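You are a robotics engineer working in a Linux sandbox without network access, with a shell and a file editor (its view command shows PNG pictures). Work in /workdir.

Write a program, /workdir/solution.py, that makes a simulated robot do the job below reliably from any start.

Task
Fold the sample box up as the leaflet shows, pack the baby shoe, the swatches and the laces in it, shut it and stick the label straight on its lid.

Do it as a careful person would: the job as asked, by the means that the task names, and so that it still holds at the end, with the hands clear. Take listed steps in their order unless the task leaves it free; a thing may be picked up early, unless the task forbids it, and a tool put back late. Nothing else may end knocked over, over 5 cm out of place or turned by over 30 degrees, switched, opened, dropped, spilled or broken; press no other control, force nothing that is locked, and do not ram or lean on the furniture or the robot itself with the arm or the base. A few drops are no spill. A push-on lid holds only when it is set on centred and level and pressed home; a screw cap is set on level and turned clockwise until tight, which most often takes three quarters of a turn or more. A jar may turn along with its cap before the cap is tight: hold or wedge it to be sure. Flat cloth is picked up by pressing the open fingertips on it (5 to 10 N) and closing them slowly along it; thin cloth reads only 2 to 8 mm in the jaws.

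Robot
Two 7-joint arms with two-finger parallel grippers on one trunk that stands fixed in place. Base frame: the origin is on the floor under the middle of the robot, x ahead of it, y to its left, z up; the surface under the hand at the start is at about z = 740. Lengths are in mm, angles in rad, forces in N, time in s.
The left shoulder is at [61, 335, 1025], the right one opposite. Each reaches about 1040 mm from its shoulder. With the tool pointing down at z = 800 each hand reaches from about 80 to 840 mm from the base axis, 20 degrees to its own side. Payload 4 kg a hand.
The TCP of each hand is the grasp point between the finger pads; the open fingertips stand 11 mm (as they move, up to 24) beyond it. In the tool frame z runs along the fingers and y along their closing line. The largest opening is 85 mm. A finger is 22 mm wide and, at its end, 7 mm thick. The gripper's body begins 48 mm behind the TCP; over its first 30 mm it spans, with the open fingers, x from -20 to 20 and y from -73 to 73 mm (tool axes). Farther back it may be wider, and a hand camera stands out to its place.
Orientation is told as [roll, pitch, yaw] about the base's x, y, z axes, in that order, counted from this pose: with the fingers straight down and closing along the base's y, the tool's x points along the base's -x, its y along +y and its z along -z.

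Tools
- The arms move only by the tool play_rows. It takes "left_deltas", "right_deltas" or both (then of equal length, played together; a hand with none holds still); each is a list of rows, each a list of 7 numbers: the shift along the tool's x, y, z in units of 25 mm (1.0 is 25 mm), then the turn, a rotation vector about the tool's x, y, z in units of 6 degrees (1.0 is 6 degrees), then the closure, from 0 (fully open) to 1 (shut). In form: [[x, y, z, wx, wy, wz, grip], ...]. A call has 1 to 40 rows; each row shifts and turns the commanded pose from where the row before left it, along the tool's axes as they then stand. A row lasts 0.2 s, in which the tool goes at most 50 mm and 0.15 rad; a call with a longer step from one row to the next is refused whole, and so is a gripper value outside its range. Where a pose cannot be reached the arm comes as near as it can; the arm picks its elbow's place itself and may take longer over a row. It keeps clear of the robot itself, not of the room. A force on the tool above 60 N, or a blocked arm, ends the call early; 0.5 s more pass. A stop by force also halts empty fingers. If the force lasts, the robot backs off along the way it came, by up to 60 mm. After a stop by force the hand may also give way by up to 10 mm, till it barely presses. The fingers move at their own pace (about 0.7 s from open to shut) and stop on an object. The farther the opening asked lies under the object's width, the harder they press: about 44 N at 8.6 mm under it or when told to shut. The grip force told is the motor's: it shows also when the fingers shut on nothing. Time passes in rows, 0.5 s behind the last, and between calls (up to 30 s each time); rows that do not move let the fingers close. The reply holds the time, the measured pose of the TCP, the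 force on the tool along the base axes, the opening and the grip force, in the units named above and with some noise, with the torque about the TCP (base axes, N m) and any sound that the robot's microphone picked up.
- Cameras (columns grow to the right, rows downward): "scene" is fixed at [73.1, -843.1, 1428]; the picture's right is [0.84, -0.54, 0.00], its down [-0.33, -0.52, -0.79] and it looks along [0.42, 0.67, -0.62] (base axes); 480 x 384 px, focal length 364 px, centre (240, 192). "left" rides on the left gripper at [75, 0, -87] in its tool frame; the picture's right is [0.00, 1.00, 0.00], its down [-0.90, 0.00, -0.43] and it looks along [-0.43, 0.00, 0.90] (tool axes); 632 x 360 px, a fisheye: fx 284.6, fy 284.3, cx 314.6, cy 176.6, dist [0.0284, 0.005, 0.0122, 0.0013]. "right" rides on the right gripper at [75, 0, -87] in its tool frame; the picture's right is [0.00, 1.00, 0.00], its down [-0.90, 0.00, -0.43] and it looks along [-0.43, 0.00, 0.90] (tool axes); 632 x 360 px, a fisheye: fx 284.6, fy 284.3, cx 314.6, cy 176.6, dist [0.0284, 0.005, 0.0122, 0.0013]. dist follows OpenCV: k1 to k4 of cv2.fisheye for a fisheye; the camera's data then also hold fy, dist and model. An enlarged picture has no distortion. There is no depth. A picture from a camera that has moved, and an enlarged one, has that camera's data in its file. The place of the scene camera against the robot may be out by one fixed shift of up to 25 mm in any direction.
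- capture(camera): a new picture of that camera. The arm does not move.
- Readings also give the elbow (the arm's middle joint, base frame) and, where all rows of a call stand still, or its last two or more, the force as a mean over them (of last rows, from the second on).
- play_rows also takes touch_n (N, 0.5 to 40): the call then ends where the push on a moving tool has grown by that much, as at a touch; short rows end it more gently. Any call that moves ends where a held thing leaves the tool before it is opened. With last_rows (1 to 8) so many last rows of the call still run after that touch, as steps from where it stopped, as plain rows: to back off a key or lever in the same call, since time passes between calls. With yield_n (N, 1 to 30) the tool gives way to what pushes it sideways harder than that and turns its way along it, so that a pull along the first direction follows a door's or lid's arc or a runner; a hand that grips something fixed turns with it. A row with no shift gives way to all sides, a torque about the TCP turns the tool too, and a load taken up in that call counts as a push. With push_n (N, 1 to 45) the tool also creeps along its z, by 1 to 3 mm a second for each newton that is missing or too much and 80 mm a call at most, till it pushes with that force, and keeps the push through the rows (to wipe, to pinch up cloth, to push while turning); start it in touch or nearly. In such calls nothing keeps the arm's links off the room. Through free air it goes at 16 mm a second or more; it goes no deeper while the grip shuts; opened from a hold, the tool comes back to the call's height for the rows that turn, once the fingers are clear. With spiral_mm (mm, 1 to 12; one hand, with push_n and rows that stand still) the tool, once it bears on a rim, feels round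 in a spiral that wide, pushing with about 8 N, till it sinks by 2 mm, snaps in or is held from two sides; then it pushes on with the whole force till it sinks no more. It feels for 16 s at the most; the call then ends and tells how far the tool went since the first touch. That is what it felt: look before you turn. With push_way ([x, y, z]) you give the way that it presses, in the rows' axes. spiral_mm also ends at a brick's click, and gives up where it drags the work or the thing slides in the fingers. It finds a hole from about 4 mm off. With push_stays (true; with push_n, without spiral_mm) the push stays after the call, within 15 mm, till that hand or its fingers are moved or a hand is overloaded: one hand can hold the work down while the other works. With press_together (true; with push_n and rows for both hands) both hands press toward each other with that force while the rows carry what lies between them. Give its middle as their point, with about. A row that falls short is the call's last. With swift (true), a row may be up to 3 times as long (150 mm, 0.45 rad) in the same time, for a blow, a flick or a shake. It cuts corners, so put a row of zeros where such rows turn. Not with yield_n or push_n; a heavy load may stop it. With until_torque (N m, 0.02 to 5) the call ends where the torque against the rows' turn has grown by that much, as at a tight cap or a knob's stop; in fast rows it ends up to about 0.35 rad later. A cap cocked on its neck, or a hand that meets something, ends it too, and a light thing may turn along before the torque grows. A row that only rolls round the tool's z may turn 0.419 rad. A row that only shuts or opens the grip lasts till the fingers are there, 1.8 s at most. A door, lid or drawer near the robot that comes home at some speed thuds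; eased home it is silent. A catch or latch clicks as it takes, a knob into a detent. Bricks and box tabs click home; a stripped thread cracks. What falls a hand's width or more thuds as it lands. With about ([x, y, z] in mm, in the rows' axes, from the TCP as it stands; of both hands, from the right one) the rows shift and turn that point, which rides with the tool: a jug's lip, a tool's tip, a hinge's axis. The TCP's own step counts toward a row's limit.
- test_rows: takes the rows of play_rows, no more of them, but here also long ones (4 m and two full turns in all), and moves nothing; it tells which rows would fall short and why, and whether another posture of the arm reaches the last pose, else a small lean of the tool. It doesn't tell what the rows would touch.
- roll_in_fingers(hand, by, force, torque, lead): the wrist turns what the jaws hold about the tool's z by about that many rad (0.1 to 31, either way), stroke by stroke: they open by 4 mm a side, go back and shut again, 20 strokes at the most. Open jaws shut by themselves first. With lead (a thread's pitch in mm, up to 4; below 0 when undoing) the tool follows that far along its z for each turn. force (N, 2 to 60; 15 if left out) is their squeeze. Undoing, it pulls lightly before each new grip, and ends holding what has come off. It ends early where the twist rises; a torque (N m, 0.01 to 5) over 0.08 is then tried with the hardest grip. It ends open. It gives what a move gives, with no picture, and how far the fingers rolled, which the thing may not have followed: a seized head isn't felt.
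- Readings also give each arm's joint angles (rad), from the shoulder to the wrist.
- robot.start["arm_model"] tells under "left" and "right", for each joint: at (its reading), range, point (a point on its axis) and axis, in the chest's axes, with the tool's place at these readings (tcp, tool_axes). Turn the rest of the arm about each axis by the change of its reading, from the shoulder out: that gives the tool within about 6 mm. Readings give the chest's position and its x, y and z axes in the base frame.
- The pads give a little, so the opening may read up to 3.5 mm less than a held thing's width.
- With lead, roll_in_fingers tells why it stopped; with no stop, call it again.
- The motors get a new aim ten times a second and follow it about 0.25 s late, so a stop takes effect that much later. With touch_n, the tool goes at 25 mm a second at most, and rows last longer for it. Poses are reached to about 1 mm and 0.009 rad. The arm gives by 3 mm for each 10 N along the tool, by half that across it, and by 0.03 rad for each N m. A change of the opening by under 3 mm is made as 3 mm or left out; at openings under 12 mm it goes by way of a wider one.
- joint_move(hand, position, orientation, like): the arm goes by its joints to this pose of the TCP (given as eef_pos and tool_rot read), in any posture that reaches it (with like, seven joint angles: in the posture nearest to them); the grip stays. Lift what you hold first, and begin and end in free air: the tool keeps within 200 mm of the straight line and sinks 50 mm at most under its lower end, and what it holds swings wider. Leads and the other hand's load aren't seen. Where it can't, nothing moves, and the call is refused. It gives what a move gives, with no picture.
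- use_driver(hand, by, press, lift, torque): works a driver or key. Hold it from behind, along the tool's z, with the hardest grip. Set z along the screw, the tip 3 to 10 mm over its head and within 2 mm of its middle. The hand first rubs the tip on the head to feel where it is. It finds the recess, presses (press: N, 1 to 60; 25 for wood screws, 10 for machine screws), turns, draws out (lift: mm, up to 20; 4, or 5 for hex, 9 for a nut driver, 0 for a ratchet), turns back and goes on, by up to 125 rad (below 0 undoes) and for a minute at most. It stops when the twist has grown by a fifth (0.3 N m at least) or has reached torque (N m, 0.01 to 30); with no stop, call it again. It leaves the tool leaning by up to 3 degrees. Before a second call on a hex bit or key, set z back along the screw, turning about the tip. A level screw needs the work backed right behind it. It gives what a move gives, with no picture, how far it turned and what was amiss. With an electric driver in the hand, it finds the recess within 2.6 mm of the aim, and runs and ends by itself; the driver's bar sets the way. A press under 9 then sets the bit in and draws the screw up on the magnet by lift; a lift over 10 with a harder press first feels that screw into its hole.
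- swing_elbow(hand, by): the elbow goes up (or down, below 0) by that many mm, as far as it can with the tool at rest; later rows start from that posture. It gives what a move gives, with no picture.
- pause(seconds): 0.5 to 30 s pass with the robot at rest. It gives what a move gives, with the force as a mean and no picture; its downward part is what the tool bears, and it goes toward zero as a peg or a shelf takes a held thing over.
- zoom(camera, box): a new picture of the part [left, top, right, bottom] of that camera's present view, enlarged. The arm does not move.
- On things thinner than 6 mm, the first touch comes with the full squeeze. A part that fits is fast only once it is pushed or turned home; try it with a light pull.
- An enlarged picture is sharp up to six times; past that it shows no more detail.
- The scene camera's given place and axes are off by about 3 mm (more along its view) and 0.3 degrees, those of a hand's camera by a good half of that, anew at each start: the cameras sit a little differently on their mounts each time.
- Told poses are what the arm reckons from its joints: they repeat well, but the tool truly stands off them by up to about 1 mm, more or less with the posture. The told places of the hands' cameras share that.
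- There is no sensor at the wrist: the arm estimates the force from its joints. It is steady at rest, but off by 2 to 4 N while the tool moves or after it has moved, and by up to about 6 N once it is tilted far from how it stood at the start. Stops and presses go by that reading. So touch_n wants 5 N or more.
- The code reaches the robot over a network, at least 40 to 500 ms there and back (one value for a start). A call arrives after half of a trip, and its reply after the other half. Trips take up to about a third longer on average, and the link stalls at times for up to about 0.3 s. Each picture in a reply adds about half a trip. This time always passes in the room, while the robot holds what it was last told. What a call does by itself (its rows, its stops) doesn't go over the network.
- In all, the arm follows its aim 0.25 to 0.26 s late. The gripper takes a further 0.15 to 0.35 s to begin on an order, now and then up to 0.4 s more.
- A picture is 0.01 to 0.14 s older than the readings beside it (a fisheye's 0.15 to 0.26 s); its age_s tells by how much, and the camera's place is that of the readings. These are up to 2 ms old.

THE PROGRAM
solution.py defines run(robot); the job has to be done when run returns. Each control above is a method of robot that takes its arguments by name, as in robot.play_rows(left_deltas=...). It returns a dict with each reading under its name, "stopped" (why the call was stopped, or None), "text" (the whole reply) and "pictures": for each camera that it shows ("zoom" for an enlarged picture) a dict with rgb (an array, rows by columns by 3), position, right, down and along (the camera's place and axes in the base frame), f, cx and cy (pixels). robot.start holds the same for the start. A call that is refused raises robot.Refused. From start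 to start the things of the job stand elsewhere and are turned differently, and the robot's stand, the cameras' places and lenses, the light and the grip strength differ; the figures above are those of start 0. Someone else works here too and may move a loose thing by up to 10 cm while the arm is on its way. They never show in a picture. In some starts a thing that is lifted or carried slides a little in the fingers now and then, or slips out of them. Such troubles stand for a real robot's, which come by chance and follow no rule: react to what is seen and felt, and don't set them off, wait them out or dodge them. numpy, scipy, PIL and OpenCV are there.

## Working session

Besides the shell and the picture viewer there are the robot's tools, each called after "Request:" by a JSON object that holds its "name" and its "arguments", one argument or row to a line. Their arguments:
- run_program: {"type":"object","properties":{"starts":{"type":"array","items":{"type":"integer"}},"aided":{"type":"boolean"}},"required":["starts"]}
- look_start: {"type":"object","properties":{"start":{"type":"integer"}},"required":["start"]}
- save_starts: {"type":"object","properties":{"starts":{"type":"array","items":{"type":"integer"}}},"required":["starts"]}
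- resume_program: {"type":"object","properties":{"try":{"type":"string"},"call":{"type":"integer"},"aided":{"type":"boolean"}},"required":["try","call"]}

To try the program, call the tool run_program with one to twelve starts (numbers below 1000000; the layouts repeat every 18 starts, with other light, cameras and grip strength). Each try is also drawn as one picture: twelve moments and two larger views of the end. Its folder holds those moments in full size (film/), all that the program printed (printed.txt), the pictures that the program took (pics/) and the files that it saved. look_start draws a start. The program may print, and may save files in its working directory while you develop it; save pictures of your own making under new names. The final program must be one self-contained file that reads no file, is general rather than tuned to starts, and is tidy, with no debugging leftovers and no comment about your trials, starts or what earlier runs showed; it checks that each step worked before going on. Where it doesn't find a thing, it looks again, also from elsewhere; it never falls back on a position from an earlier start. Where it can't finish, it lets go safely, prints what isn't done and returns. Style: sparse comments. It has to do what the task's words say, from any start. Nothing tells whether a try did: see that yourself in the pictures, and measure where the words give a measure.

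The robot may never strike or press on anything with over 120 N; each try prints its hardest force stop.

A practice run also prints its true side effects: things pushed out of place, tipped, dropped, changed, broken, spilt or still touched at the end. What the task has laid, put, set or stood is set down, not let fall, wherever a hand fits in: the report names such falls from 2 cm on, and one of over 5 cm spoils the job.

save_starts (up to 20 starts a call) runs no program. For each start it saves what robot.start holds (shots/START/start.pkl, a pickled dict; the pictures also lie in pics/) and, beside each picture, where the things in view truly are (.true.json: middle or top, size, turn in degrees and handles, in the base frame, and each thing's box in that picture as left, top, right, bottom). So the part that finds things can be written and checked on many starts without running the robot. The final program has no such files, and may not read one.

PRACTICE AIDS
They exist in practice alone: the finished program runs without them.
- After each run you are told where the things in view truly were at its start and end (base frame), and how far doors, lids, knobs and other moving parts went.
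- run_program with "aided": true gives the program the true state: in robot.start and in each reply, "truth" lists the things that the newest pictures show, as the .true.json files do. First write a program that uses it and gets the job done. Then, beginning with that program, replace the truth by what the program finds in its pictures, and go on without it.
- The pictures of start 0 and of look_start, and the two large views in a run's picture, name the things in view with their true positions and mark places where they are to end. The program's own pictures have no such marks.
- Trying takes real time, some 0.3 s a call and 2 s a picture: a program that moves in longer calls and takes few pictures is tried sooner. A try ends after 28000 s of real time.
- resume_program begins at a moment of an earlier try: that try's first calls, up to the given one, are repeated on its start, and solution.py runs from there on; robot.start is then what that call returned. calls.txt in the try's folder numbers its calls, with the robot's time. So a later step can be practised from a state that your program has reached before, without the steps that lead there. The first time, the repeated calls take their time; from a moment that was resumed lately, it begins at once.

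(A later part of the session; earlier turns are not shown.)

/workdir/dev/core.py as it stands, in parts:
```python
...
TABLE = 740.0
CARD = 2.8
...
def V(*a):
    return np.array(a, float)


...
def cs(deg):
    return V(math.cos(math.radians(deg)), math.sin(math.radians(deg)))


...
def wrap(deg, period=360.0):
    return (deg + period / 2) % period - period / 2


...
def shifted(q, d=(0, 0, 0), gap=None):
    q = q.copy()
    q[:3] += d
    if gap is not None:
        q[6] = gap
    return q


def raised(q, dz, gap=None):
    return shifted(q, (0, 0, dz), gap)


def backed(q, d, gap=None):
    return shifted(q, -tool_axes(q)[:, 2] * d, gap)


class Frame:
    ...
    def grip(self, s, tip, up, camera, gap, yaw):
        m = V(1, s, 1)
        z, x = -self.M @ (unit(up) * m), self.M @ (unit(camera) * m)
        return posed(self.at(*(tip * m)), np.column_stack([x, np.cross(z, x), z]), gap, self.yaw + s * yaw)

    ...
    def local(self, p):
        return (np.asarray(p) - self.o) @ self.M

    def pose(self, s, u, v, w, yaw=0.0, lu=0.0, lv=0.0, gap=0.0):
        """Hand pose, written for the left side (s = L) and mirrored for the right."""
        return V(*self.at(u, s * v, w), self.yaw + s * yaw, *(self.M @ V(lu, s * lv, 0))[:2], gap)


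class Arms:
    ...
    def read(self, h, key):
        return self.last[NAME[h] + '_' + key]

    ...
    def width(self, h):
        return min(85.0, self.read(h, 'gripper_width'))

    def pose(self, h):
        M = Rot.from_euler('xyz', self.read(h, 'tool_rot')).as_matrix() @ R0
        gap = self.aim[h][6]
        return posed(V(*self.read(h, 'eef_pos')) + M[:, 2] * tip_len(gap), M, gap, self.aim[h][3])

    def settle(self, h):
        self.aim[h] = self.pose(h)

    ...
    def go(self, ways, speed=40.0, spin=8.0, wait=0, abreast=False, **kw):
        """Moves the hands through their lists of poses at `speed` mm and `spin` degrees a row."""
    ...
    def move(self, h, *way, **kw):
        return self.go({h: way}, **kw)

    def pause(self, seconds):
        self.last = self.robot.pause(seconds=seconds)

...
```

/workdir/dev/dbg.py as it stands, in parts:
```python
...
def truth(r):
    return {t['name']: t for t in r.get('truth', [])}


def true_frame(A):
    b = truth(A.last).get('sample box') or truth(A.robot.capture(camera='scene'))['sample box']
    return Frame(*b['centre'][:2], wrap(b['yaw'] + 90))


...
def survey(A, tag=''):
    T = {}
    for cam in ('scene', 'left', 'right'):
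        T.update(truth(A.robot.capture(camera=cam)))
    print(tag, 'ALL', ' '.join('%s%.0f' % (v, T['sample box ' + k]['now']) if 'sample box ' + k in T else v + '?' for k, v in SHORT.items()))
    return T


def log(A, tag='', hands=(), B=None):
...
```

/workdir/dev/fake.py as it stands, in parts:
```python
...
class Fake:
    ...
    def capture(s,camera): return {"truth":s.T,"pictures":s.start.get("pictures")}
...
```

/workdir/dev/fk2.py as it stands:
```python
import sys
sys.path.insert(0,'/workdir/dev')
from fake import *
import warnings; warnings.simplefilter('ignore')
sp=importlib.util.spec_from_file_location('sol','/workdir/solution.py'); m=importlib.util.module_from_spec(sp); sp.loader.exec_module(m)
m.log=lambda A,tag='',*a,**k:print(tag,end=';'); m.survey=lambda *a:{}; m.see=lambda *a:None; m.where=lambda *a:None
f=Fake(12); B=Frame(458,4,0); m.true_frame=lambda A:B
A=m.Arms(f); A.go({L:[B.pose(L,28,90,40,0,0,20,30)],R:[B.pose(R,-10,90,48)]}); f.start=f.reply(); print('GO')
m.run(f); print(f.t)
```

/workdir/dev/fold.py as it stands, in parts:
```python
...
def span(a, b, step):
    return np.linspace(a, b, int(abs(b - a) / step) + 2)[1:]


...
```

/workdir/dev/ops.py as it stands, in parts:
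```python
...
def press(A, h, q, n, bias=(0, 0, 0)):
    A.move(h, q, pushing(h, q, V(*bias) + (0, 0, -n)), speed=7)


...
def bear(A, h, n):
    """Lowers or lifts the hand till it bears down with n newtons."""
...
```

View /workdir/tmp/leaf.png

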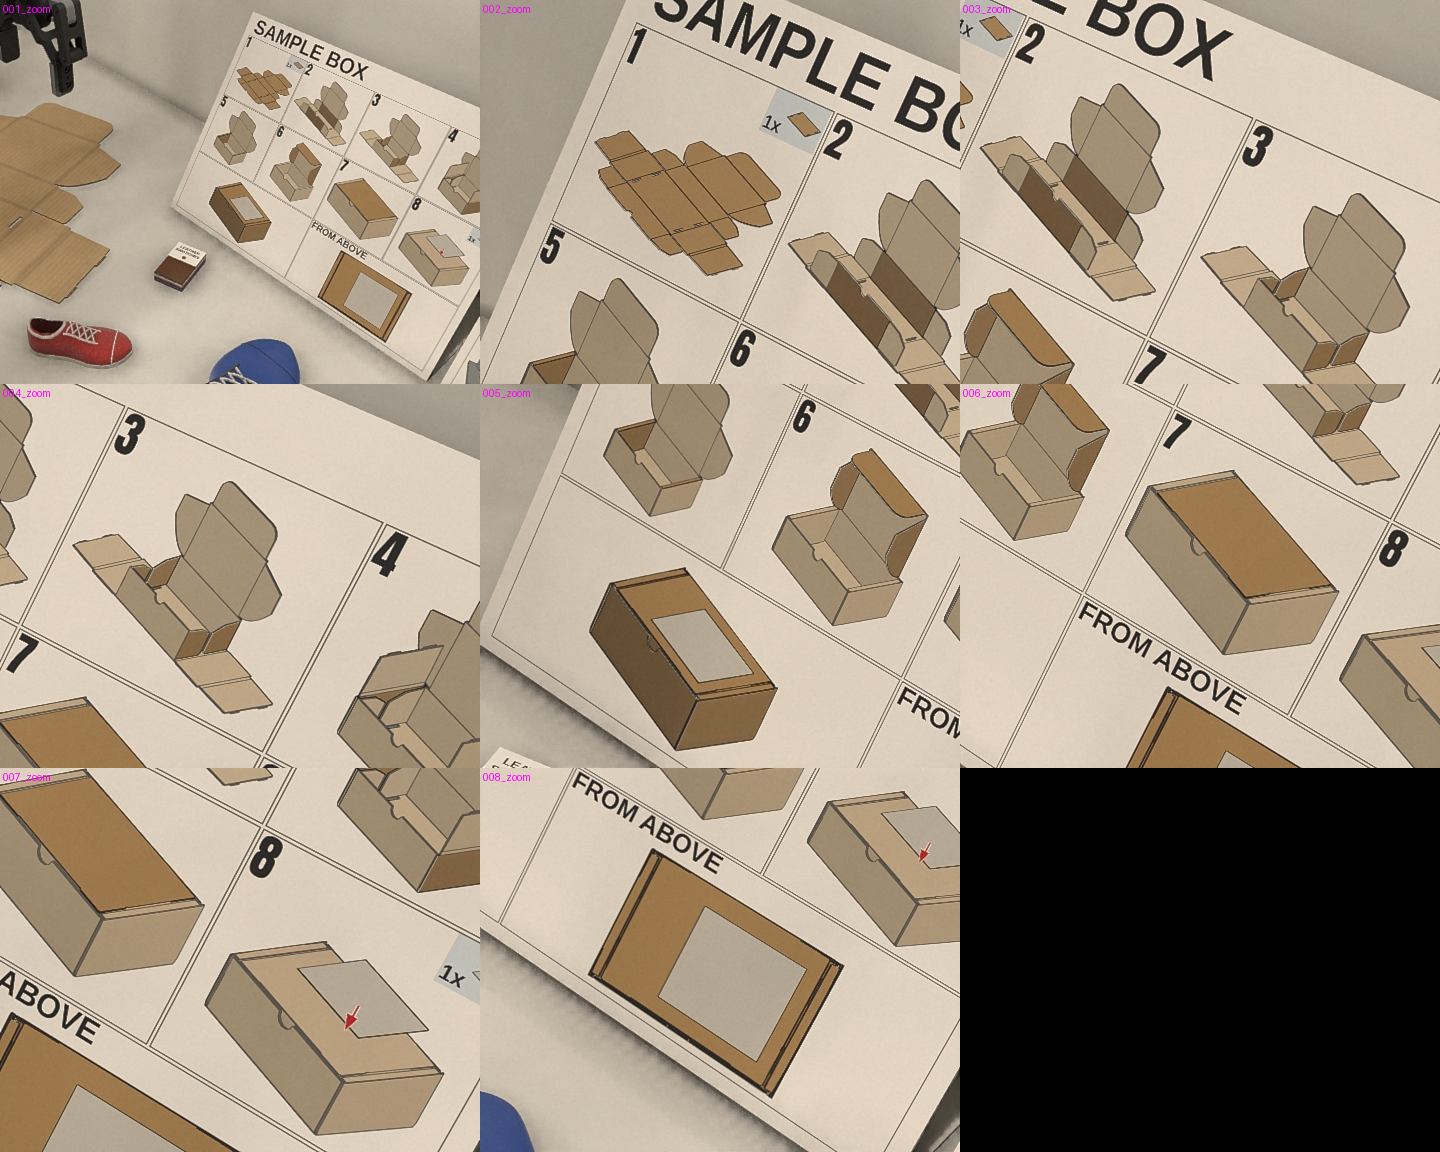

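```bash
cd /workdir; cat > dev/pack.py <<'EOF'


# ---------------------------------------------------------------- packing
def upright(p, w, yaw, gap):
    return V(p[0], p[1], TABLE + w, yaw, 0, 0, gap)


def lane(B, h, yaw, gap):
    return B.pose(h, -20, 250, 140, yaw, gap=gap)


def pick(A, B, h, p, along, w, gap, middle):
    yaw = h * middle + wrap(along - h * middle, 180)
    at = upright(p, w, yaw, gap)
    A.move(h, raised(at, 140 - w), raised(at, 50), speed=45)
    A.settle(h)
    A.move(h, at, speed=20)
    A.move(h, shifted(at, gap=0), wait=3)
    log(A, 'gripped', [h])
    A.move(h, raised(A.aim[h], 140 - w), speed=25)
    log(A, 'lifted', [h])


def stow(A, B, h, yaw, v, w, u0, u1, lean):
    gap = min(85, A.width(h) + 9)
    P = lambda u, dw, gap=0.0: backed(B.pose(h, u, v, CARD + w, yaw, lean, 0, gap), dw)
    A.move(h, lane(B, h, yaw, 0), P(u0, 120), P(u0, 75))
    A.move(h, P(u0, 12), speed=15)
    A.move(h, P(u0, 2), P(u1, 2), speed=6)
    log(A, 'slid', [h], B)
    A.move(h, P(u1, 0), speed=6)
    A.move(h, P(u1, 0, gap), wait=2)
    A.move(h, P(u1, 120, gap), speed=20)
    log(A, 'out', [h], B)


def steady_tray(A, B):
    q = B.pose(L, -10, 81, 75.8, 0, 0, 45)
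    A.move(L, raised(q, 40), raised(q, 8))
    press(A, L, q, 10)
    log(A, 'steady', [L], B)


# ---------------------------------------------------------------- shutting
def lid_axes(bend):
    c, s = cs(bend)
    return V(-s, 0, c), V(-c, 0, -s)


def top_grip(B, h, bend, gap, above=0.0):
    """Jaws across the tuck flap, on the other hand's half."""
    e, v = lid_axes(bend)[0], V(0, 1, 0)
    c, sn = cs(15)
    return B.grip(h, V(64, -45, 69.7) + (130 + above) * e, c * e + sn * v, c * v - sn * e, gap, 270)


def wing_grip(B, s, bend, out, ahead, gap, station=96.0):
    """Jaws across the lid from its side; `out` and `ahead` place the front fingertip from the wing's crease."""
    (e, n), v = lid_axes(bend), V(0, 1, 0)
    c, sn = cs(68)
    tip = V(64, 82 + out, 69.7) + station * e + (ahead - gap / 2) * n
    return B.grip(s, tip, c * e + sn * v, sn * e - c * v, gap, 90)


def fold_wing(A, B, s, rest):
    A.go({-s: [top_grip(B, -s, rest, 70, 80)], s: [wing_grip(B, s, 0, 100, 0, 44)]})
    A.move(-s, top_grip(B, -s, rest, 70), speed=25)
    A.move(-s, top_grip(B, -s, rest, 0), wait=3)
    log(A, 'top', [-s], B)
    A.move(-s, *(raised(top_grip(B, -s, a, 0), -3) for a in span(rest, 0, 10)), speed=15)
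    bear(A, -s, 12)
    log(A, 'upright', [-s], B)
    A.move(s, wing_grip(B, s, 0, 85, -26, 44), wing_grip(B, s, 0, 36, -24, 44), speed=25)
    way = [wing_grip(B, s, 0, *p, 44) for p in ((36, 0), (28, 18), (14, 29), (0, 33), (-13, 30), (-23, 23))]
    A.move(s, *way[:2], speed=12)
    log(A, 'wing 45', [s, -s], B)
    A.move(s, *way[2:4], speed=12)
    log(A, 'wing 90', [s, -s], B)
    A.move(s, *way[4:], speed=12)
    log(A, 'wing 135', [s, -s], B)
    A.move(s, wing_grip(B, s, 0, -22, 12, 22), wing_grip(B, s, 0, -20, 1, 0), speed=6, wait=6)
    log(A, 'wing flat', [s, -s], B)
    A.move(-s, top_grip(B, -s, 0, 30), wait=2)
    A.move(-s, top_grip(B, -s, 0, 30, 85), speed=25)
    survey(A, 'flat')


def tuck_pose(B, bend, fold, t=34.0, extra=0.0):
    (e, n), (d, inward) = lid_axes(bend), lid_axes(bend + fold)
    lean = -np.interp(bend + fold, (100, 170), (0, 14))
    x = lid_axes(90 - lean)[0]
    tip = V(64, -35, 69.7) + 123.7 * e + t * d - (1.4 + 10 * abs(inward @ x) - extra) * inward
    return B.pose(R, *tip, 180, lean, 8)
EOF
cat > dev/r3.py <<'EOF'


def things(A):
    T = {}
    for cam in ('scene', 'left', 'right'):
        T.update(truth(A.robot.capture(camera=cam)))
    return T


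def where(A, B, tag):
    T = things(A)
    print(tag, ' '.join('%s%s/%d/%d' % (n, np.round(B.local(T[n]['centre'])).astype(int).tolist(), T[n]['yaw'], T[n].get('tilt', -1)) for n in ('sample box', 'baby shoe', 'swatches', 'laces') if n in T))
    return T


def pack(A, B):
    A.move(L, B.pose(L, 28, 90, 110, 0, 0, 0, 30), B.pose(L, -10, 100, 130, 0, 0, 30))
    steady_tray(A, B)
    A.move(R, raised(A.aim[R], 0, 30), wait=2)
    A.move(R, B.pose(R, -10, 90, 140, gap=30), lane(B, R, 90, 70))
    T = things(A)
    shoe, sw, la = T['baby shoe'], T['swatches'], T['laces']
    toe = cs(shoe['yaw'] + 90)
    pick(A, B, R, V(*shoe['centre'][:2]) - 18 * toe, shoe['yaw'] + 90, 18, 70, 180)
    side = np.sign(cs(A.aim[R][3]) @ toe)
    stow(A, B, R, 270, 18 * side, 23, 21, 21, -14)
    where(A, B, 'shoe')
    A.move(R, lane(B, R, 270, 85))
    pick(A, B, R, sw['centre'], sw['yaw'], 3, 85, 70)
    stow(A, B, R, 0, 3, 3, -28, -8, 0)
    where(A, B, 'swatches')
    A.go({R: [lane(B, R, 90, 85)], L: [raised(A.aim[L], 50), lane(B, L, 90, 85)]})
    pick(A, B, L, la['centre'], la['yaw'] - 90, 3, 85, 70)
    B = true_frame(A)
    stow(A, B, L, 0, 0, 4, -46, -40, 6)
    where(A, B, 'laces')
    A.move(L, B.pose(L, -20, 100, 300, 90, gap=70))


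def shut(A, B):
    T = survey(A, 'packed')
    fold_wing(A, B, R, T.get('sample box lid', {}).get('now', -24))
    A.move(L, raised(A.aim[L], 10), B.pose(L, 40, 230, 280, 180, 0, 30, 44))
    A.move(R, wing_grip(B, R, 0, -20, 22, 44), wait=2)
    A.move(R, wing_grip(B, R, 0, 70, 22, 44), speed=15)
    T = survey(A, 'right free')
    A.move(R, B.pose(R, 40, 200, 290, 180, 0, 30, 44))
    B = true_frame(A)
    fold_wing(A, B, L, T.get('sample box lid', {}).get('now', -12))
    hold = lambda a, gap=0: raised(wing_grip(B, L, a, -20, 1 + gap / 2, gap), -3)
    A.go({L: [hold(a) for a in (0, 14, 28)], R: [raised(tuck_pose(B, 28, 0, extra=-15), 70)]}, speed=30)
    A.move(R, tuck_pose(B, 28, 0, extra=-12))
    log(A, 'at tuck', [L, R], B)
    for f0, f1 in ((0, 60), (60, 105)):
        A.move(R, *(tuck_pose(B, 28, f, extra=f / 25) for f in span(f0, f1, 15)), speed=12)
        log(A, 'tuck', [L, R], B)
    for b0, b1 in ((28, 45), (45, 58), (58, 66)):
        A.go({L: [hold(a) for a in span(b0, b1, 8)], R: [tuck_pose(B, a, 105, extra=5) for a in span(b0, b1, 8)]}, speed=8, abreast=True)
        log(A, 'lid %d' % b1, [L, R], B)
        survey(A)
    top = lambda a, d=0.0: B.pose(R, *(V(64, 0, 69.7) + 100 * lid_axes(a)[0] + V(0, 0, 1.6 + 10 * abs(cs(a)[0]) + d)), 180, 0, 8)
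    off = tuck_pose(B, 66, 105, extra=-14)
    A.move(R, off, raised(off, 55), top(66, 25), top(66), speed=20)
    log(A, 'on lid', [L, R], B)
    A.move(L, hold(66, 12), wait=2)
    A.move(L, backed(A.aim[L], 70), speed=12)
    survey(A, 'left free')
    A.move(R, top(75), top(83), top(90, -4), speed=6, wait=4)
    log(A, 'shut', [R], B)
    survey(A, 'pressed')
    A.move(R, top(90, 25), speed=5)
    A.move(R, top(90, 100))
    A.pause(5)
    survey(A, 'end')
    where(A, B, 'end')


def run(robot):
    A = Arms(robot)
    pack(A, true_frame(A))
    shut(A, true_frame(A))
EOF
dev/mk.sh dev/core.py dev/cam.py dev/dbg.py dev/ops.py dev/fold.py dev/pack.py dev/r3.py; cd dev; NEAR=20 python3 fk2.py
```

```text
GO
steady;gripped;lifted;slid;out;gripped;lifted;[!! NEAR(16, 32, 29)]slid;[!! NEAR(15, 32, 29)][!! NEAR(15, 32, 29)]out;gripped;lifted;slid;out;[!! left SHORT 552 lim[4, 6, 7] q[   6  103   27    2  -81  117 -175]][!! left SHORT 519 lim[4, 6, 7] q[  32   72   81   16 -101  117 -118]][!! left SHORT 29 lim[6] q[  28   71   60   10  -83  117 -121]]top;upright;wing 45;wing 90;[!! NEAR(9, 32, 32)]wing 135;[!! NEAR(11, 32, 32)]wing flat;top;upright;wing 45;wing 90;[!! NEAR(9, 32, 32)]wing 135;[!! NEAR(11, 32, 32)]wing flat;[!! left SHORT 71 lim[7] q[-49  76 -68 121 -33  10 155]]at tuck;tuck;tuck;lid 45;lid 58;lid 66;on lid;shut;169.20000000000002
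```

```bash
cd /workdir; python3 - <<'EOF'
s=open('dev/pack.py').read()
s=s.replace('''def top_grip(B, h, bend, gap, above=0.0):
    """Jaws across the tuck flap, on the other hand's half."""
    e, v = lid_axes(bend)[0], V(0, 1, 0)
    c, sn = cs(15)
    return B.grip(h, V(64, -45, 69.7) + (130 + above) * e, c * e + sn * v, c * v - sn * e, gap, 270)
''','''def top_grip(B, h, bend, gap, v=-40.0):
    """Jaws across the tuck flap, on the other hand's half."""
    u, _, w = V(64, 0, 69.7) + 140 * lid_axes(bend)[0]
    return B.pose(h, u, v, w, 270, 0, 24, gap)
''')
s=s.replace("return B.grip(s, tip, c * e + sn * v, sn * e - c * v, gap, 90)","return B.grip(s, tip, c * e + sn * v, c * v - sn * e, gap, 270)")
s=s.replace("station=96.0","station=92.0")
s=s.replace("[top_grip(B, -s, rest, 70, 80)]","[shifted(top_grip(B, -s, rest, 75, 115), B.M @ V(12, 0, 0))]")
s=s.replace("A.move(-s, top_grip(B, -s, rest, 70), speed=25)","A.move(-s, shifted(top_grip(B, -s, rest, 75), B.M @ V(12, 0, 0)), speed=25)")
s=s.replace("A.move(-s, top_grip(B, -s, 0, 30, 85), speed=25)","A.move(-s, raised(top_grip(B, -s, 0, 30, -10), 65), speed=25)")
open('dev/pack.py','w').write(s)
s=open('dev/r3.py').read()
s=s.replace("A.move(L, B.pose(L, -20, 100, 300, 90, gap=70))","A.move(L, B.pose(L, -20, 200, 200, 120, gap=70), B.pose(L, 0, 200, 220, 240, 0, 24, 70))")
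s=s.replace("A.go({R: [lane(B, R, 90, 85)], L:","A.go({R: [lane(B, R, 200, 85)], L:")
s=s.replace("A.move(L, raised(A.aim[L], 10), B.pose(L, 40, 230, 280, 180, 0, 30, 44))","A.move(L, B.pose(L, 64, 220, 250, 270, 0, 40, 44))")
s=s.replace("A.move(R, B.pose(R, 40, 200, 290, 180, 0, 30, 44))\n    ","")
open('dev/r3.py','w').write(s)
EOF
dev/mk.sh dev/core.py dev/cam.py dev/dbg.py dev/ops.py dev/fold.py dev/pack.py dev/r3.py; cd dev; NEAR=20 python3 fk2.py
```

```text
GO
steady;gripped;lifted;slid;out;gripped;lifted;[!! NEAR(16, 32, 29)]slid;[!! NEAR(15, 32, 29)][!! NEAR(15, 32, 29)]out;gripped;lifted;slid;out;top;upright;wing 45;wing 90;wing 135;wing flat;top;upright;wing 45;wing 90;wing 135;wing flat;at tuck;tuck;tuck;lid 45;lid 58;lid 66;on lid;shut;167.3
```

Request:
{"name": "resume_program", "arguments": {
  "try": "026_start12",
  "call": 117,
  "aided": true
}}

```text
start 12: the program ran to its end; ended at 377 s after 125 calls; force stops 0; side effects: none; picture: runs/033_start12/film.png
truly, at the start (base frame, mm): sample box middle [532.0, 60.0, 741.0], turned -81.0 degrees; baby shoe middle [625.0, -255.0, 762.0], turned -11.0 degrees; sample box inside top [536.0, 60.0, 743.0], turned -81.0 degrees; swatches middle [333.0, -173.0, 748.0], turned 163.0 degrees; laces middle [340.0, 398.0, 749.0], turned -23.0 degrees; label middle [623.0, 323.0, 815.0], turned -94.0 degrees; label feeder middle [660.0, 321.0, 777.0], turned -94.0 degrees; sample box left inner wall middle [500.0, 259.0, 741.0], turned to 0.0 degrees (shut 90.0, open 0.0); sample box left wall top middle [506.0, 222.0, 741.0], turned to 0.0 degrees (shut 90.0, open 0.0); sample box left outer wall middle [512.0, 186.0, 741.0], turned to 0.0 degrees (shut 90.0, open 0.0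); sample box right wall top middle [559.0, -103.0, 741.0], turned to 0.0 degrees (shut 90.0, open 0.0); sample box left back ear middle [609.0, 192.0, 741.0], turned to 0.0 degrees (shut 90.0, open 0.0); sample box right inner wall middle [565.0, -139.0, 741.0], turned to 0.0 degrees (shut 90.0, open 0.0); sample box right outer wall middle [553.0, -66.0, 741.0], turned to 0.0 degrees (shut 90.0, open 0.0); sample box right front ear middle [456.0, -73.0, 741.0], turned to -0.0 degrees (shut 90.0, open 0.0); sample box right back ear middle [647.0, -42.0, 741.0], turned to 0.0 degrees (shut 90.0, open 0.0)
truly, at the end (base frame, mm): label middle [623.0, 323.0, 815.0], turned -94.0 degrees; sample box left wall top middle [456.0, 110.0, 810.0], turned to 87.5 degrees (shut 90.0, open 0.0); sample box left outer wall middle [456.0, 113.0, 776.0], turned to 89.6 degrees (shut 90.0, open 0.0); sample box left inner wall middle [456.0, 106.0, 776.0], turned to 91.9 degrees (shut 90.0, open 0.0); sample box left lid wing middle [457.0, 96.0, 782.0], turned to 103.2 degrees (shut 90.0, open 0.0); sample box lid middle [462.0, 20.0, 807.0], turned to 91.0 degrees (shut 90.0, open 0.0); sample box right wall top middle [467.0, -70.0, 810.0], turned to 85.3 degrees (shut 90.0, open 0.0); sample box front wall middle [397.0, 16.0, 775.0], turned to 89.3 degrees (shut 90.0, open 0.0); sample box tuck flap middle [400.0, 16.0, 774.0], turned to 88.6 degrees (shut 90.0, open 0.0); sample box right lid wing middle [466.0, -57.0, 782.0], turned to 101.3 degrees (shut 90.0, open 0.0); sample box right inner wall middle [467.0, -67.0, 777.0], turned to 94.0 degrees (shut 90.0, open 0.0); sample box right outer wall middle [467.0, -74.0, 776.0], turned to 89.6 degrees (shut 90.0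, open 0.0); sample box back wall middle [525.0, 23.0, 776.0], turned to 91.1 degrees (shut 90.0, open 0.0); label feeder middle [660.0, 321.0, 777.0], turned -94.0 degrees; football boot middle [483.0, -408.0, 775.0], turned 90.0 degrees
truly, parts that move: sample box left inner wall turns from 90 (shut) to 0 (open) degrees: 0 at the start, 0 to 91.9 on the way, 91.9 at the end; sample box left wall top turns from 90 (shut) to 0 (open) degrees: 0 at the start, 0 to 87.9 on the way, 87.5 at the end; sample box left outer wall turns from 90 (shut) to 0 (open) degrees: 0 at the start, 0 to 89.6 on the way, 89.6 at the end; sample box right wall top turns from 90 (shut) to 0 (open) degrees: 0 at the start, 0 to 87 on the way, 85.3 at the end; sample box left back ear turns from 90 (shut) to 0 (open) degrees: 0 at the start, 0 to 89.6 on the way, 89.6 at the end; sample box right inner wall turns from 90 (shut) to 0 (open) degrees: 0 at the start, 0 to 94 on the way, 94 at the end; sample box right outer wall turns from 90 (shut) to 0 (open) degrees: 0 at the start, 0 to 89.6 on the way, 89.6 at the end; sample box right front ear turns from 90 (shut) to 0 (open) degrees: -0 at the start, -0 to 89.6 on the way, 89.6 at the end
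 1 0] f[1 -3 0] w44 l[66.9 -40.5 202.7] d[-3 0 -4] f[1 -1 10] w3 RW140
wing flat t316 r[61.8 -60.8 162.0] d[1 -1 -0] f[1 2 1] w6 l[65.3 -40.6 202.9] d[-1 1 -5] f[-1 -1 10] w3 box460,4,742,2/0 Lid-4 T4 RW172
flat ALL F90 B90 Lid-2 T4 LFe? LBe90 RFe? RBe90 LO? LT88 LI? RO90 RT86 RI94 LW-1 RW172
right free ALL F90 B90 Lid-12 T4 LFe? LBe? RFe? RBe90 LO? LT88 LI? RO90 RT86 RI94 LW-1 RW102
top t331 r[94.0 38.7 205.8] d[-0 1 1] f[2 1 1] w3 box470,5,741,2/0 Lid-12 T12 RW102
upright t333 r[65.6 39.1 208.5] d[-2 1 -5] f[2 0 10] w3 Lid-1 T0
wing 45 t336 l[69.3 110.3 159.4] d[-1 -0 2] f[2 -3 -1] w44 r[64.6 39.0 208.4] d[-1 1 -5] f[0 -1 9] w3 box469,5,741,2/0 LW42
wing 90 t337 l[53.6 84.3 158.8] d[-1 -2 3] f[-0 -2 -1] w44 r[65.1 39.0 208.4] d[-1 1 -5] f[1 -0 10] w3 LW93
wing 135 t338 l[62.7 60.0 159.2] d[0 -1 3] f[-3 -1 0] w44 r[66.2 39.1 208.4] d[-2 1 -5] f[3 -0 9] w3 LW137
wing flat t341 l[64.0 60.9 159.3] d[-1 1 2] f[-1 -6 -0] w6 r[65.3 39.8 208.3] d[-1 0 -5] f[2 1 9] w3 box468,6,741,2/0 LW172
flat ALL F90 B91 Lid-2 T4 LFe90 LBe? RFe? RBe? LO90 LT88 LI92 RO? RT85 RI? LW172 RW102
at tuck t348 l[20.9 61.0 148.0] d[-1 1 -1] f[-2 -5 6] w6 r[10.1 34.1 218.3] d[-0 1 1] f[1 -0 1] box468,6,741,3/0 Lid27 T4
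tuck t349 l[18.5 61.1 146.6] d[1 1 1] f[-6 -4 3] w6 r[-25.4 33.6 181.5] d[-3 1 -2] f[3 -1 7] Lid28 T57
tuck t351 l[20.4 60.9 147.1] d[-0 1 0] f[-3 -6 4] w6 r[-21.3 34.9 161.4] d[0 0 -3] f[-2 -1 8] box469,6,742,4/0 T110
lid 45 t353 l[0.8 61.7 130.3] d[-3 0 1] f[-0 -7 2] w6 r[-45.7 35.0 130.3] d[2 0 -1] f[-2 -1 5] box471,7,742,4/0 Lid45 T111
 ALL F90 B91 Lid45 T111 LFe? LBe? RFe90 RBe? LO90 LT88 LI92 RO? RT85 RI94 LW172 RW102
lid 58 t354 l[-11.0 62.7 113.9] d[-4 -1 1] f[1 -7 4] w6 r[-57.5 35.6 103.8] d[2 -1 0] f[-2 2 2] box471,8,742,4/0 Lid58 T110
 ALL F90 B91 Lid58 T110 LFe? LBe? RFe90 RBe90 LO90 LT88 LI92 RO90 RT85 RI94 LW172 RW101
lid 66 t356 l[-16.5 63.0 103.0] d[-4 -1 0] f[2 -9 4] w6 r[-61.6 35.0 86.8] d[2 0 0] f[-2 0 4] Lid66
 ALL F90 B91 Lid66 T111 LFe? LBe? RFe90 RBe90 LO90 LT88 LI92 RO90 RT85 RI94 LW172 RW101
on lid t359 l[-18.9 62.8 103.1] d[-2 -1 0] f[-2 -8 5] w6 r[-26.3 -1.0 114.9] d[-1 1 1] f[2 1 3] box468,8,741,3/0 T104
left free ALL F89 B91 Lid64 T104 LFe? LBe? RFe? RBe? LO90 LT88 LI92 RO90 RT85 RI94 LW103 RW101
shut t367 r[-34.8 -0.8 67.8] d[-1 1 -1] f[-0 3 7] Lid91 T89 LW103
pressed ALL F89 B91 Lid91 T89 LFe? LBe? RFe? RBe? LO90 LT88 LI92 RO90 RT85 RI94 LW103 RW101
end ALL F89 B91 Lid91 T89 LFe? LBe? RFe? RBe? LO90 LT88 LI92 RO90 RT85 RI94 LW103 RW101
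end
```

```bash
cd /workdir; head -32 runs/033_start12/printed.txt | cut -c1-260; tail -3 runs/033_start12/calls.txt
```

```text
steady t216 l[-10.2 80.9 74.2] d[-2 1 -4] f[-1 -5 6] box458,4,742,0/0 LFe90 LBe90 RFe90 RBe90 LO90 LT88 LI92 RO90 RT87 RI94
gripped t226 r[621.9 -272.2 759.8] d[-0 -0 -2] f[3 0 3] w32 box458,4,741,0/0 F89 B89 Lid-24 RT86 LW-1
lifted t227 r[621.1 -272.7 880.9] d[0 -0 -1] f[0 0 -1] w32 RW-1
slid t237 r[20.6 18.4 27.6] d[-0 -0 0] f[1 1 0] w32 box457,4,741,0/0
out t241 r[-7.9 18.5 142.0] d[-0 -1 0] f[2 -0 1] w40
shoe sample box[-1, 0, 1]/-90/0 baby shoe[28, 1, 25]/-176/0 swatches[-125, -177, 8]/163/0 laces[-118, 394, 9]/-23/0
gripped t254 r[332.9 -172.8 743.2] d[0 -0 -0] f[0 1 0] w66
lifted t256 r[333.0 -173.3 880.5] d[-0 0 -1] f[0 0 0] w66
slid t262 r[-6.9 -3.0 8.2] d[-1 -0 -0] f[-3 1 2] w66 box461,5,741,2/0
out t266 r[-7.7 -3.8 126.0] d[-0 1 -0] f[0 0 1] w76
swatches sample box[3, 1, 1]/-88/0 baby shoe[37, 4, 25]/-172/0 swatches[-7, -3, 11]/180/0 laces[-118, 394, 9]/-23/0
gripped t277 l[341.2 399.0 743.3] d[-1 -1 -0] f[-1 -2 3] w76
lifted t279 l[340.7 397.7 879.7] d[-1 0 0] f[1 -1 1] w76
slid t286 l[-40.6 0.2 7.7] d[1 -0 1] f[-3 -1 5] w76 box465,5,741,3/0
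out t290 l[-26.9 -0.4 124.3] d[-1 0 2] f[1 -1 1] w85 box466,5,741,3/0
laces sample box[5, 0, 1]/-87/0 baby shoe[38, 2, 25]/-172/0 swatches[-6, -4, 11]/-179/0 laces[-40, -2, 12]/-88/0
packed ALL F? B? Lid? T? LFe90 LBe? RFe? RBe90 LO90 LT88 LI92 RO90 RT86 RI94 LW-1 RW-1
top t304 l[120.9 -40.6 195.4] d[0 1 2] f[-2 -3 2] w3 box479,5,742,3/0 Lid-20 T20
upright t308 l[66.3 -40.3 202.7] d[-2 0 -4] f[1 -2 10] w3 box460,4,741,3/0 B91 Lid-6 T5
wing 45 t311 r[68.2 -110.7 161.2] d[-0 1 0] f[6 -2 0] w44 l[65.7 -40.5 202.8] d[-2 1 -4] f[-1 -1 10] w3 RW42
wing 90 t312 r[52.8 -83.9 161.1] d[0 2 1] f[4 -3 -1] w45 l[66.3 -40.4 202.5] d[-2 0 -4] f[-0 -1 10] w3 RW95
wing 135 t314 r[63.1 -59.8 161.4] d[-0 1 0] f[1 -3 0] w44 l[66.9 -40.5 202.7] d[-3 0 -4] f[1 -1 10] w3 RW140
wing flat t316 r[61.8 -60.8 162.0] d[1 -1 -0] f[1 2 1] w6 l[65.3 -40.6 202.9] d[-1 1 -5] f[-1 -1 10] w3 box460,4,742,2/0 Lid-4 T4 RW172
flat ALL F90 B90 Lid-2 T4 LFe? LBe90 RFe? RBe90 LO? LT88 LI? RO90 RT86 RI94 LW-1 RW172
right free ALL F90 B90 Lid-12 T4 LFe? LBe? RFe? RBe90 LO? LT88 LI? RO90 RT86 RI94 LW-1 RW102
top t331 r[94.0 38.7 205.8] d[-0 1 1] f[2 1 1] w3 box470,5,741,2/0 Lid-12 T12 RW102
upright t333 r[65.6 39.1 208.5] d[-2 1 -5] f[2 0 10] w3 Lid-1 T0
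wing 45 t336 l[69.3 110.3 159.4] d[-1 -0 2] f[2 -3 -1] w44 r[64.6 39.0 208.4] d[-1 1 -5] f[0 -1 9] w3 box469,5,741,2/0 LW42
wing 90 t337 l[53.6 84.3 158.8] d[-1 -2 3] f[-0 -2 -1] w44 r[65.1 39.0 208.4] d[-1 1 -5] f[1 -0 10] w3 LW93
wing 135 t338 l[62.7 60.0 159.2] d[0 -1 3] f[-3 -1 0] w44 r[66.2 39.1 208.4] d[-2 1 -5] f[3 -0 9] w3 LW137
wing flat t341 l[64.0 60.9 159.3] d[-1 1 2] f[-1 -6 -0] w6 r[65.3 39.8 208.3] d[-1 0 -5] f[2 1 9] w3 box468,6,741,2/0 LW172
flat ALL F90 B91 Lid-2 T4 LFe90 LBe? RFe? RBe? LO90 LT88 LI92 RO? RT85 RI? LW172 RW102
240 376.5 s capture
241 376.6 s capture
242 376.8 s capture
```

View /workdir/runs/033_start12/film.png

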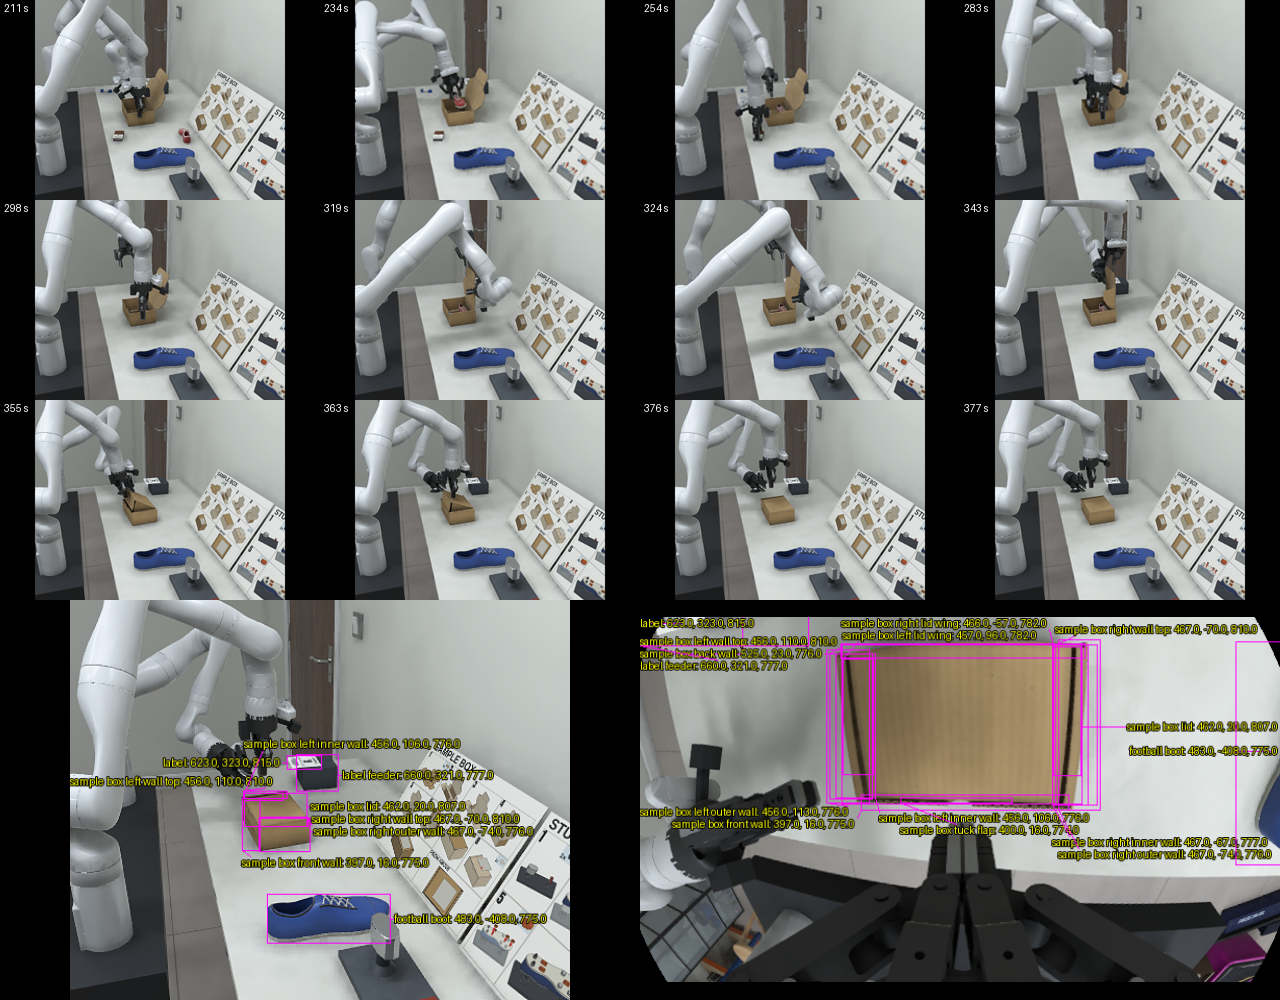

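```bash
cd /workdir; cat dev/e13.py; cat runs/030_start1/printed.txt | cut -c1-220; ls runs/030_start1/pics runs/031*/ ; cat dev/mont.py
```

```text
def shot(A, cam, P, r):
    res = A.robot.capture(camera=cam)
    pic = res['pictures'][cam]
    pic = {k: (np.array(v) if isinstance(v, list) else v) for k, v in pic.items()}
    c = project(pic, P)
    H, W = pic['rgb'].shape[:2]
    d = r / np.linalg.norm(P - pic['position']) * pic['f']
    try:
        A.robot.zoom(camera=cam, box=[float(max(0, c[0] - d)), float(max(0, c[1] - d)), float(min(W, c[0] + d)), float(min(H, c[1] + d))])
    except Exception as e:
        print(e)
    return truth(res)


def label_grip(G, psi, u, v, w, slope=0.0, gap=0.0):
    M = turn((0, 1, 0), slope)
    c, s = cs(psi)
    return G.grip(L, V(u, v, w), M @ V(-c, s, 0), M @ V(-s, -c, 0), gap, 30)


def run(robot):
    A = Arms(robot)
    B = Frame(467, 71, -2)
    G = Frame(607, 314, -5)

    def step(tag, q, pic=None, h=L, **kw):
        A.move(h, q, **{'speed': 5, 'wait': 2, **kw})
        t = truth(A.last).get('label')
        log(A, '%s %s' % (tag, t and (np.round(G.local(t['centre'])).astype(int).tolist(), t['yaw'], t['tilt'], t['foot_top_z'])), [h], G)
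        if pic is not None:
            shot(A, 'right', G.at(*pic), 90)

    P = lambda du=0, dv=0, dw=0, slope=0, gap=0: label_grip(G, 55, -40 + du, 38 + dv, 75.2 + dw, slope, gap)
    for q in ((17, 0, 35, 90), (15, 0, 50, 80), (10, 0, 60, 40), (10, 0, 60, 0)):
        step(str(q), P(*q), (0, 0, 75 + q[2] / 2))
    if A.force(L)[2] < -8:
        return
    G = Frame(*B.at(194, 0, 0)[:2], B.yaw)
    A.go({R: [G.pose(R, -60, 230, 200, 90, 0, 40, 85), G.pose(R, -40, 190, 60, 90, -10, 55, 85)]})
    P = lambda u, w, slope=0, gap=0: label_grip(G, 55, u, 38, w, slope, gap)
    step('over', P(-30, 150, 35), speed=25)
    for q in ((-25, 90, 35), (-25, 70, 35), (-27, 55, 35), (-31, 40, 35), (-35, 25, 35)):
        step(str(q), P(*q), (0, 0, 25))
    step('open', P(-35, 25, 35, 12), (0, 0, 20))
    step('back', backed(A.aim[L], 15), (0, 0, 20))
    step('away', backed(A.aim[L], 50), (0, 0, 20))
at [0, 0, 75] [37, 0, 37] t6 l[-39.9 37.8 75.0] d[-0 0 0] f[-0 1 -0] w18 box467,71,741,-2/0
pinch [0, 0, 75] [37, 0, 37] t10 l[-39.7 37.6 75.5] d[-0 0 -0] f[-1 1 1]
(0, 0, 3) [0, 0, 77] [37, 0, 37] t12 l[-39.5 37.5 78.6] d[-0 1 -0] f[0 -2 -0]
(0, 0, 6) [0, 0, 78] [37, 0, 37] t13 l[-39.7 37.2 80.7] d[-0 1 0] f[-0 -1 -2]
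(0, 0, 0) [0, 0, 75] [37, 0, 37] t14 l[-39.7 37.4 75.2] d[-0 1 -0] f[-0 -1 1]
(0, 4, 0) [0, 0, 75] [37, 0, 37] t16 l[-39.7 37.4 75.2] d[-0 5 -0] f[1 -5 1]
(0, 8, 0) [0, 0, 75] [37, 0, 37] t17 l[-39.7 37.6 75.3] d[-0 8 -0] f[2 -10 2]
(0, 0, 0) [0, 0, 75] [37, 0, 37] t19 l[-39.8 37.5 75.3] d[-0 0 -0] f[-1 -1 0]
(0, -6, 0) [0, 0, 75] [37, 0, 37] t20 l[-39.8 37.3 75.3] d[-0 -5 -0] f[-2 5 0]
(-6, 0, 0) [-1, 0, 75] [36, 0, 37] t22 l[-40.3 37.4 75.2] d[-6 1 -0] f[13 -3 1]
(0, 0, 0) [-1, 0, 75] [36, 0, 37] t23 l[-40.2 37.5 75.3] d[0 1 -0] f[-4 -0 0]
(2, 0, 8, 30) [-1, 0, 83] [36, 0, 37] t25 l[-37.3 37.6 86.4] d[-1 0 -3] f[-2 -0 4]
(8, 0, 15, 60) [-1, 0, 88] [36, 0, 37] t28 l[-29.4 37.8 95.3] d[-3 0 -5] f[1 1 7]
(17, 0, 17, 90) [-1, -1, 91] [36, 0, 37] t30 l[-17.7 38.1 96.4] d[-5 -0 -4] f[7 -0 3]
(17, 0, 22, 90) [-1, -1, 91] [36, 0, 37] t32 l[-18.1 37.6 98.0] d[-5 0 -1] f[6 0 -1]
(17, 0, 27, 90) [-7, -3, 91] [36, 0, 37] t34 l[-22.3 36.5 100.7] d[-1 1 1] f[1 -2 -5]
runs/030_start1/pics:
000_left.json
000_left.png
000_right.json
000_right.png
000_scene.json
000_scene.png
001_left.json
001_left.png
002_right.json
002_right.png
003_scene.json
003_scene.png
007_right.json
007_right.png
008_zoom.json
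008_zoom.png
010_right.json
010_right.png
011_zoom.json
011_zoom.png
026_right.json
026_right.png
027_zoom.json
027_zoom.png
030_right.json
030_right.png
031_zoom.json
031_zoom.png
033_right.json
033_right.png
034_zoom.json
034_zoom.png
036_right.json
036_right.png
037_zoom.json
037_zoom.png

runs/031_start1/:
calls.txt
film
film.png
pics
printed.txt
solution.py
import sys,glob
from PIL import Image, ImageDraw
def mont(fs,out,cols=2,scale=1.0):
    ims=[Image.open(f).convert('RGB') for f in fs]
    ims=[i.resize((int(i.width*scale),int(i.height*scale)),Image.LANCZOS) if scale!=1 else i for i in ims]
    w=max(i.width for i in ims);h=max(i.height for i in ims)
    rows=(len(ims)+cols-1)//cols
    W=Image.new('RGB',(w*cols,h*rows))
    for k,(i,f) in enumerate(zip(ims,fs)):
        ImageDraw.Draw(i).text((3,3),f.split('/')[-1][:-4],fill=(255,0,255))
        W.paste(i,(w*(k%cols),h*(k//cols)))
    W.save(out)
if __name__=='__main__':
    cols=int(sys.argv[1]); sc=float(sys.argv[2])
    mont(sys.argv[3:],'/workdir/tmp/a.png',cols,sc)
```

```bash
cd /workdir; cat runs/031_start1/printed.txt | cut -c1-220; python3 dev/mont.py 5 0.5 runs/030_start1/pics/*zoom.png runs/031_start1/pics/*zoom.png; ls runs/031_start1/pics/*zoom.png | wc -l
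```

```text
(17, 0, 35, 90) ([-9, -4, 97], -96.0, 19, [815.0, 860.0]) t35 l[-23.4 39.3 111.4] d[0 -1 -1] f[0 0 -2] box467,71,741,-2/0
(15, 0, 50, 80) ([-10, -5, 105], -99.0, 33, [815.0, 875.0]) t37 l[-25.7 38.9 126.7] d[1 -1 -1] f[-0 -0 -1]
(10, 0, 60, 40) ([-7, -4, 110], -104.0, 50, [815.0, 885.0]) t40 l[-30.4 39.1 136.7] d[0 -1 -1] f[-1 0 0]
(10, 0, 60, 0) ([2, -4, 123], -104.0, 23, [840.0, 886.0]) t42 l[-30.2 38.8 135.7] d[0 -1 -1] f[-0 -0 0]
over ([-7, -4, 126], -103.0, 47, [831.0, 902.0]) t49 l[-29.8 39.3 152.2] d[-0 -1 -2] f[-0 1 -1]
(-25, 90, 35) ([-3, -4, 66], -103.0, 47, [770.0, 841.0]) t52 l[-24.9 38.9 92.0] d[-0 -1 -2] f[-0 -0 1]
(-25, 70, 35) ([-3, -4, 46], -103.0, 47, [750.0, 822.0]) t54 l[-25.7 38.5 72.0] d[1 -0 -2] f[-1 -1 1]
(-27, 55, 35) ([-2, -5, 33], -101.0, 40, [743.0, 804.0]) t57 l[-27.6 38.1 57.0] d[1 -0 -2] f[-1 -0 1]
(-31, 40, 35) ([-2, -5, 25], -99.0, 25, [743.0, 787.0]) t59 l[-31.9 38.3 41.7] d[1 -0 -2] f[-0 -0 -0]
(-35, 25, 35) ([-3, -5, 19], -98.0, 15, [743.0, 775.0]) t61 l[-34.3 38.6 29.6] d[-1 -1 -5] f[-0 -1 6]
open ([-6, -6, 17], -98.0, 10, [743.0, 770.0]) t64 l[-34.1 37.5 30.1] d[-1 0 -5] f[0 -2 7] w12 box465,72,742,-2/0
back ([-17, -1, 17], -99.0, 10, [743.0, 770.0]) t66 l[-44.7 43.5 30.9] d[3 7 -1] f[3 -10 -0] w12 box463,75,742,-1/0
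away ([-43, 41, 24], -100.0, 21, [743.0, 786.0]) t69 l[-69.0 85.5 46.5] d[3 6 -0] f[-2 -9 -2] w12 box463,75,741,-1/0
12
```

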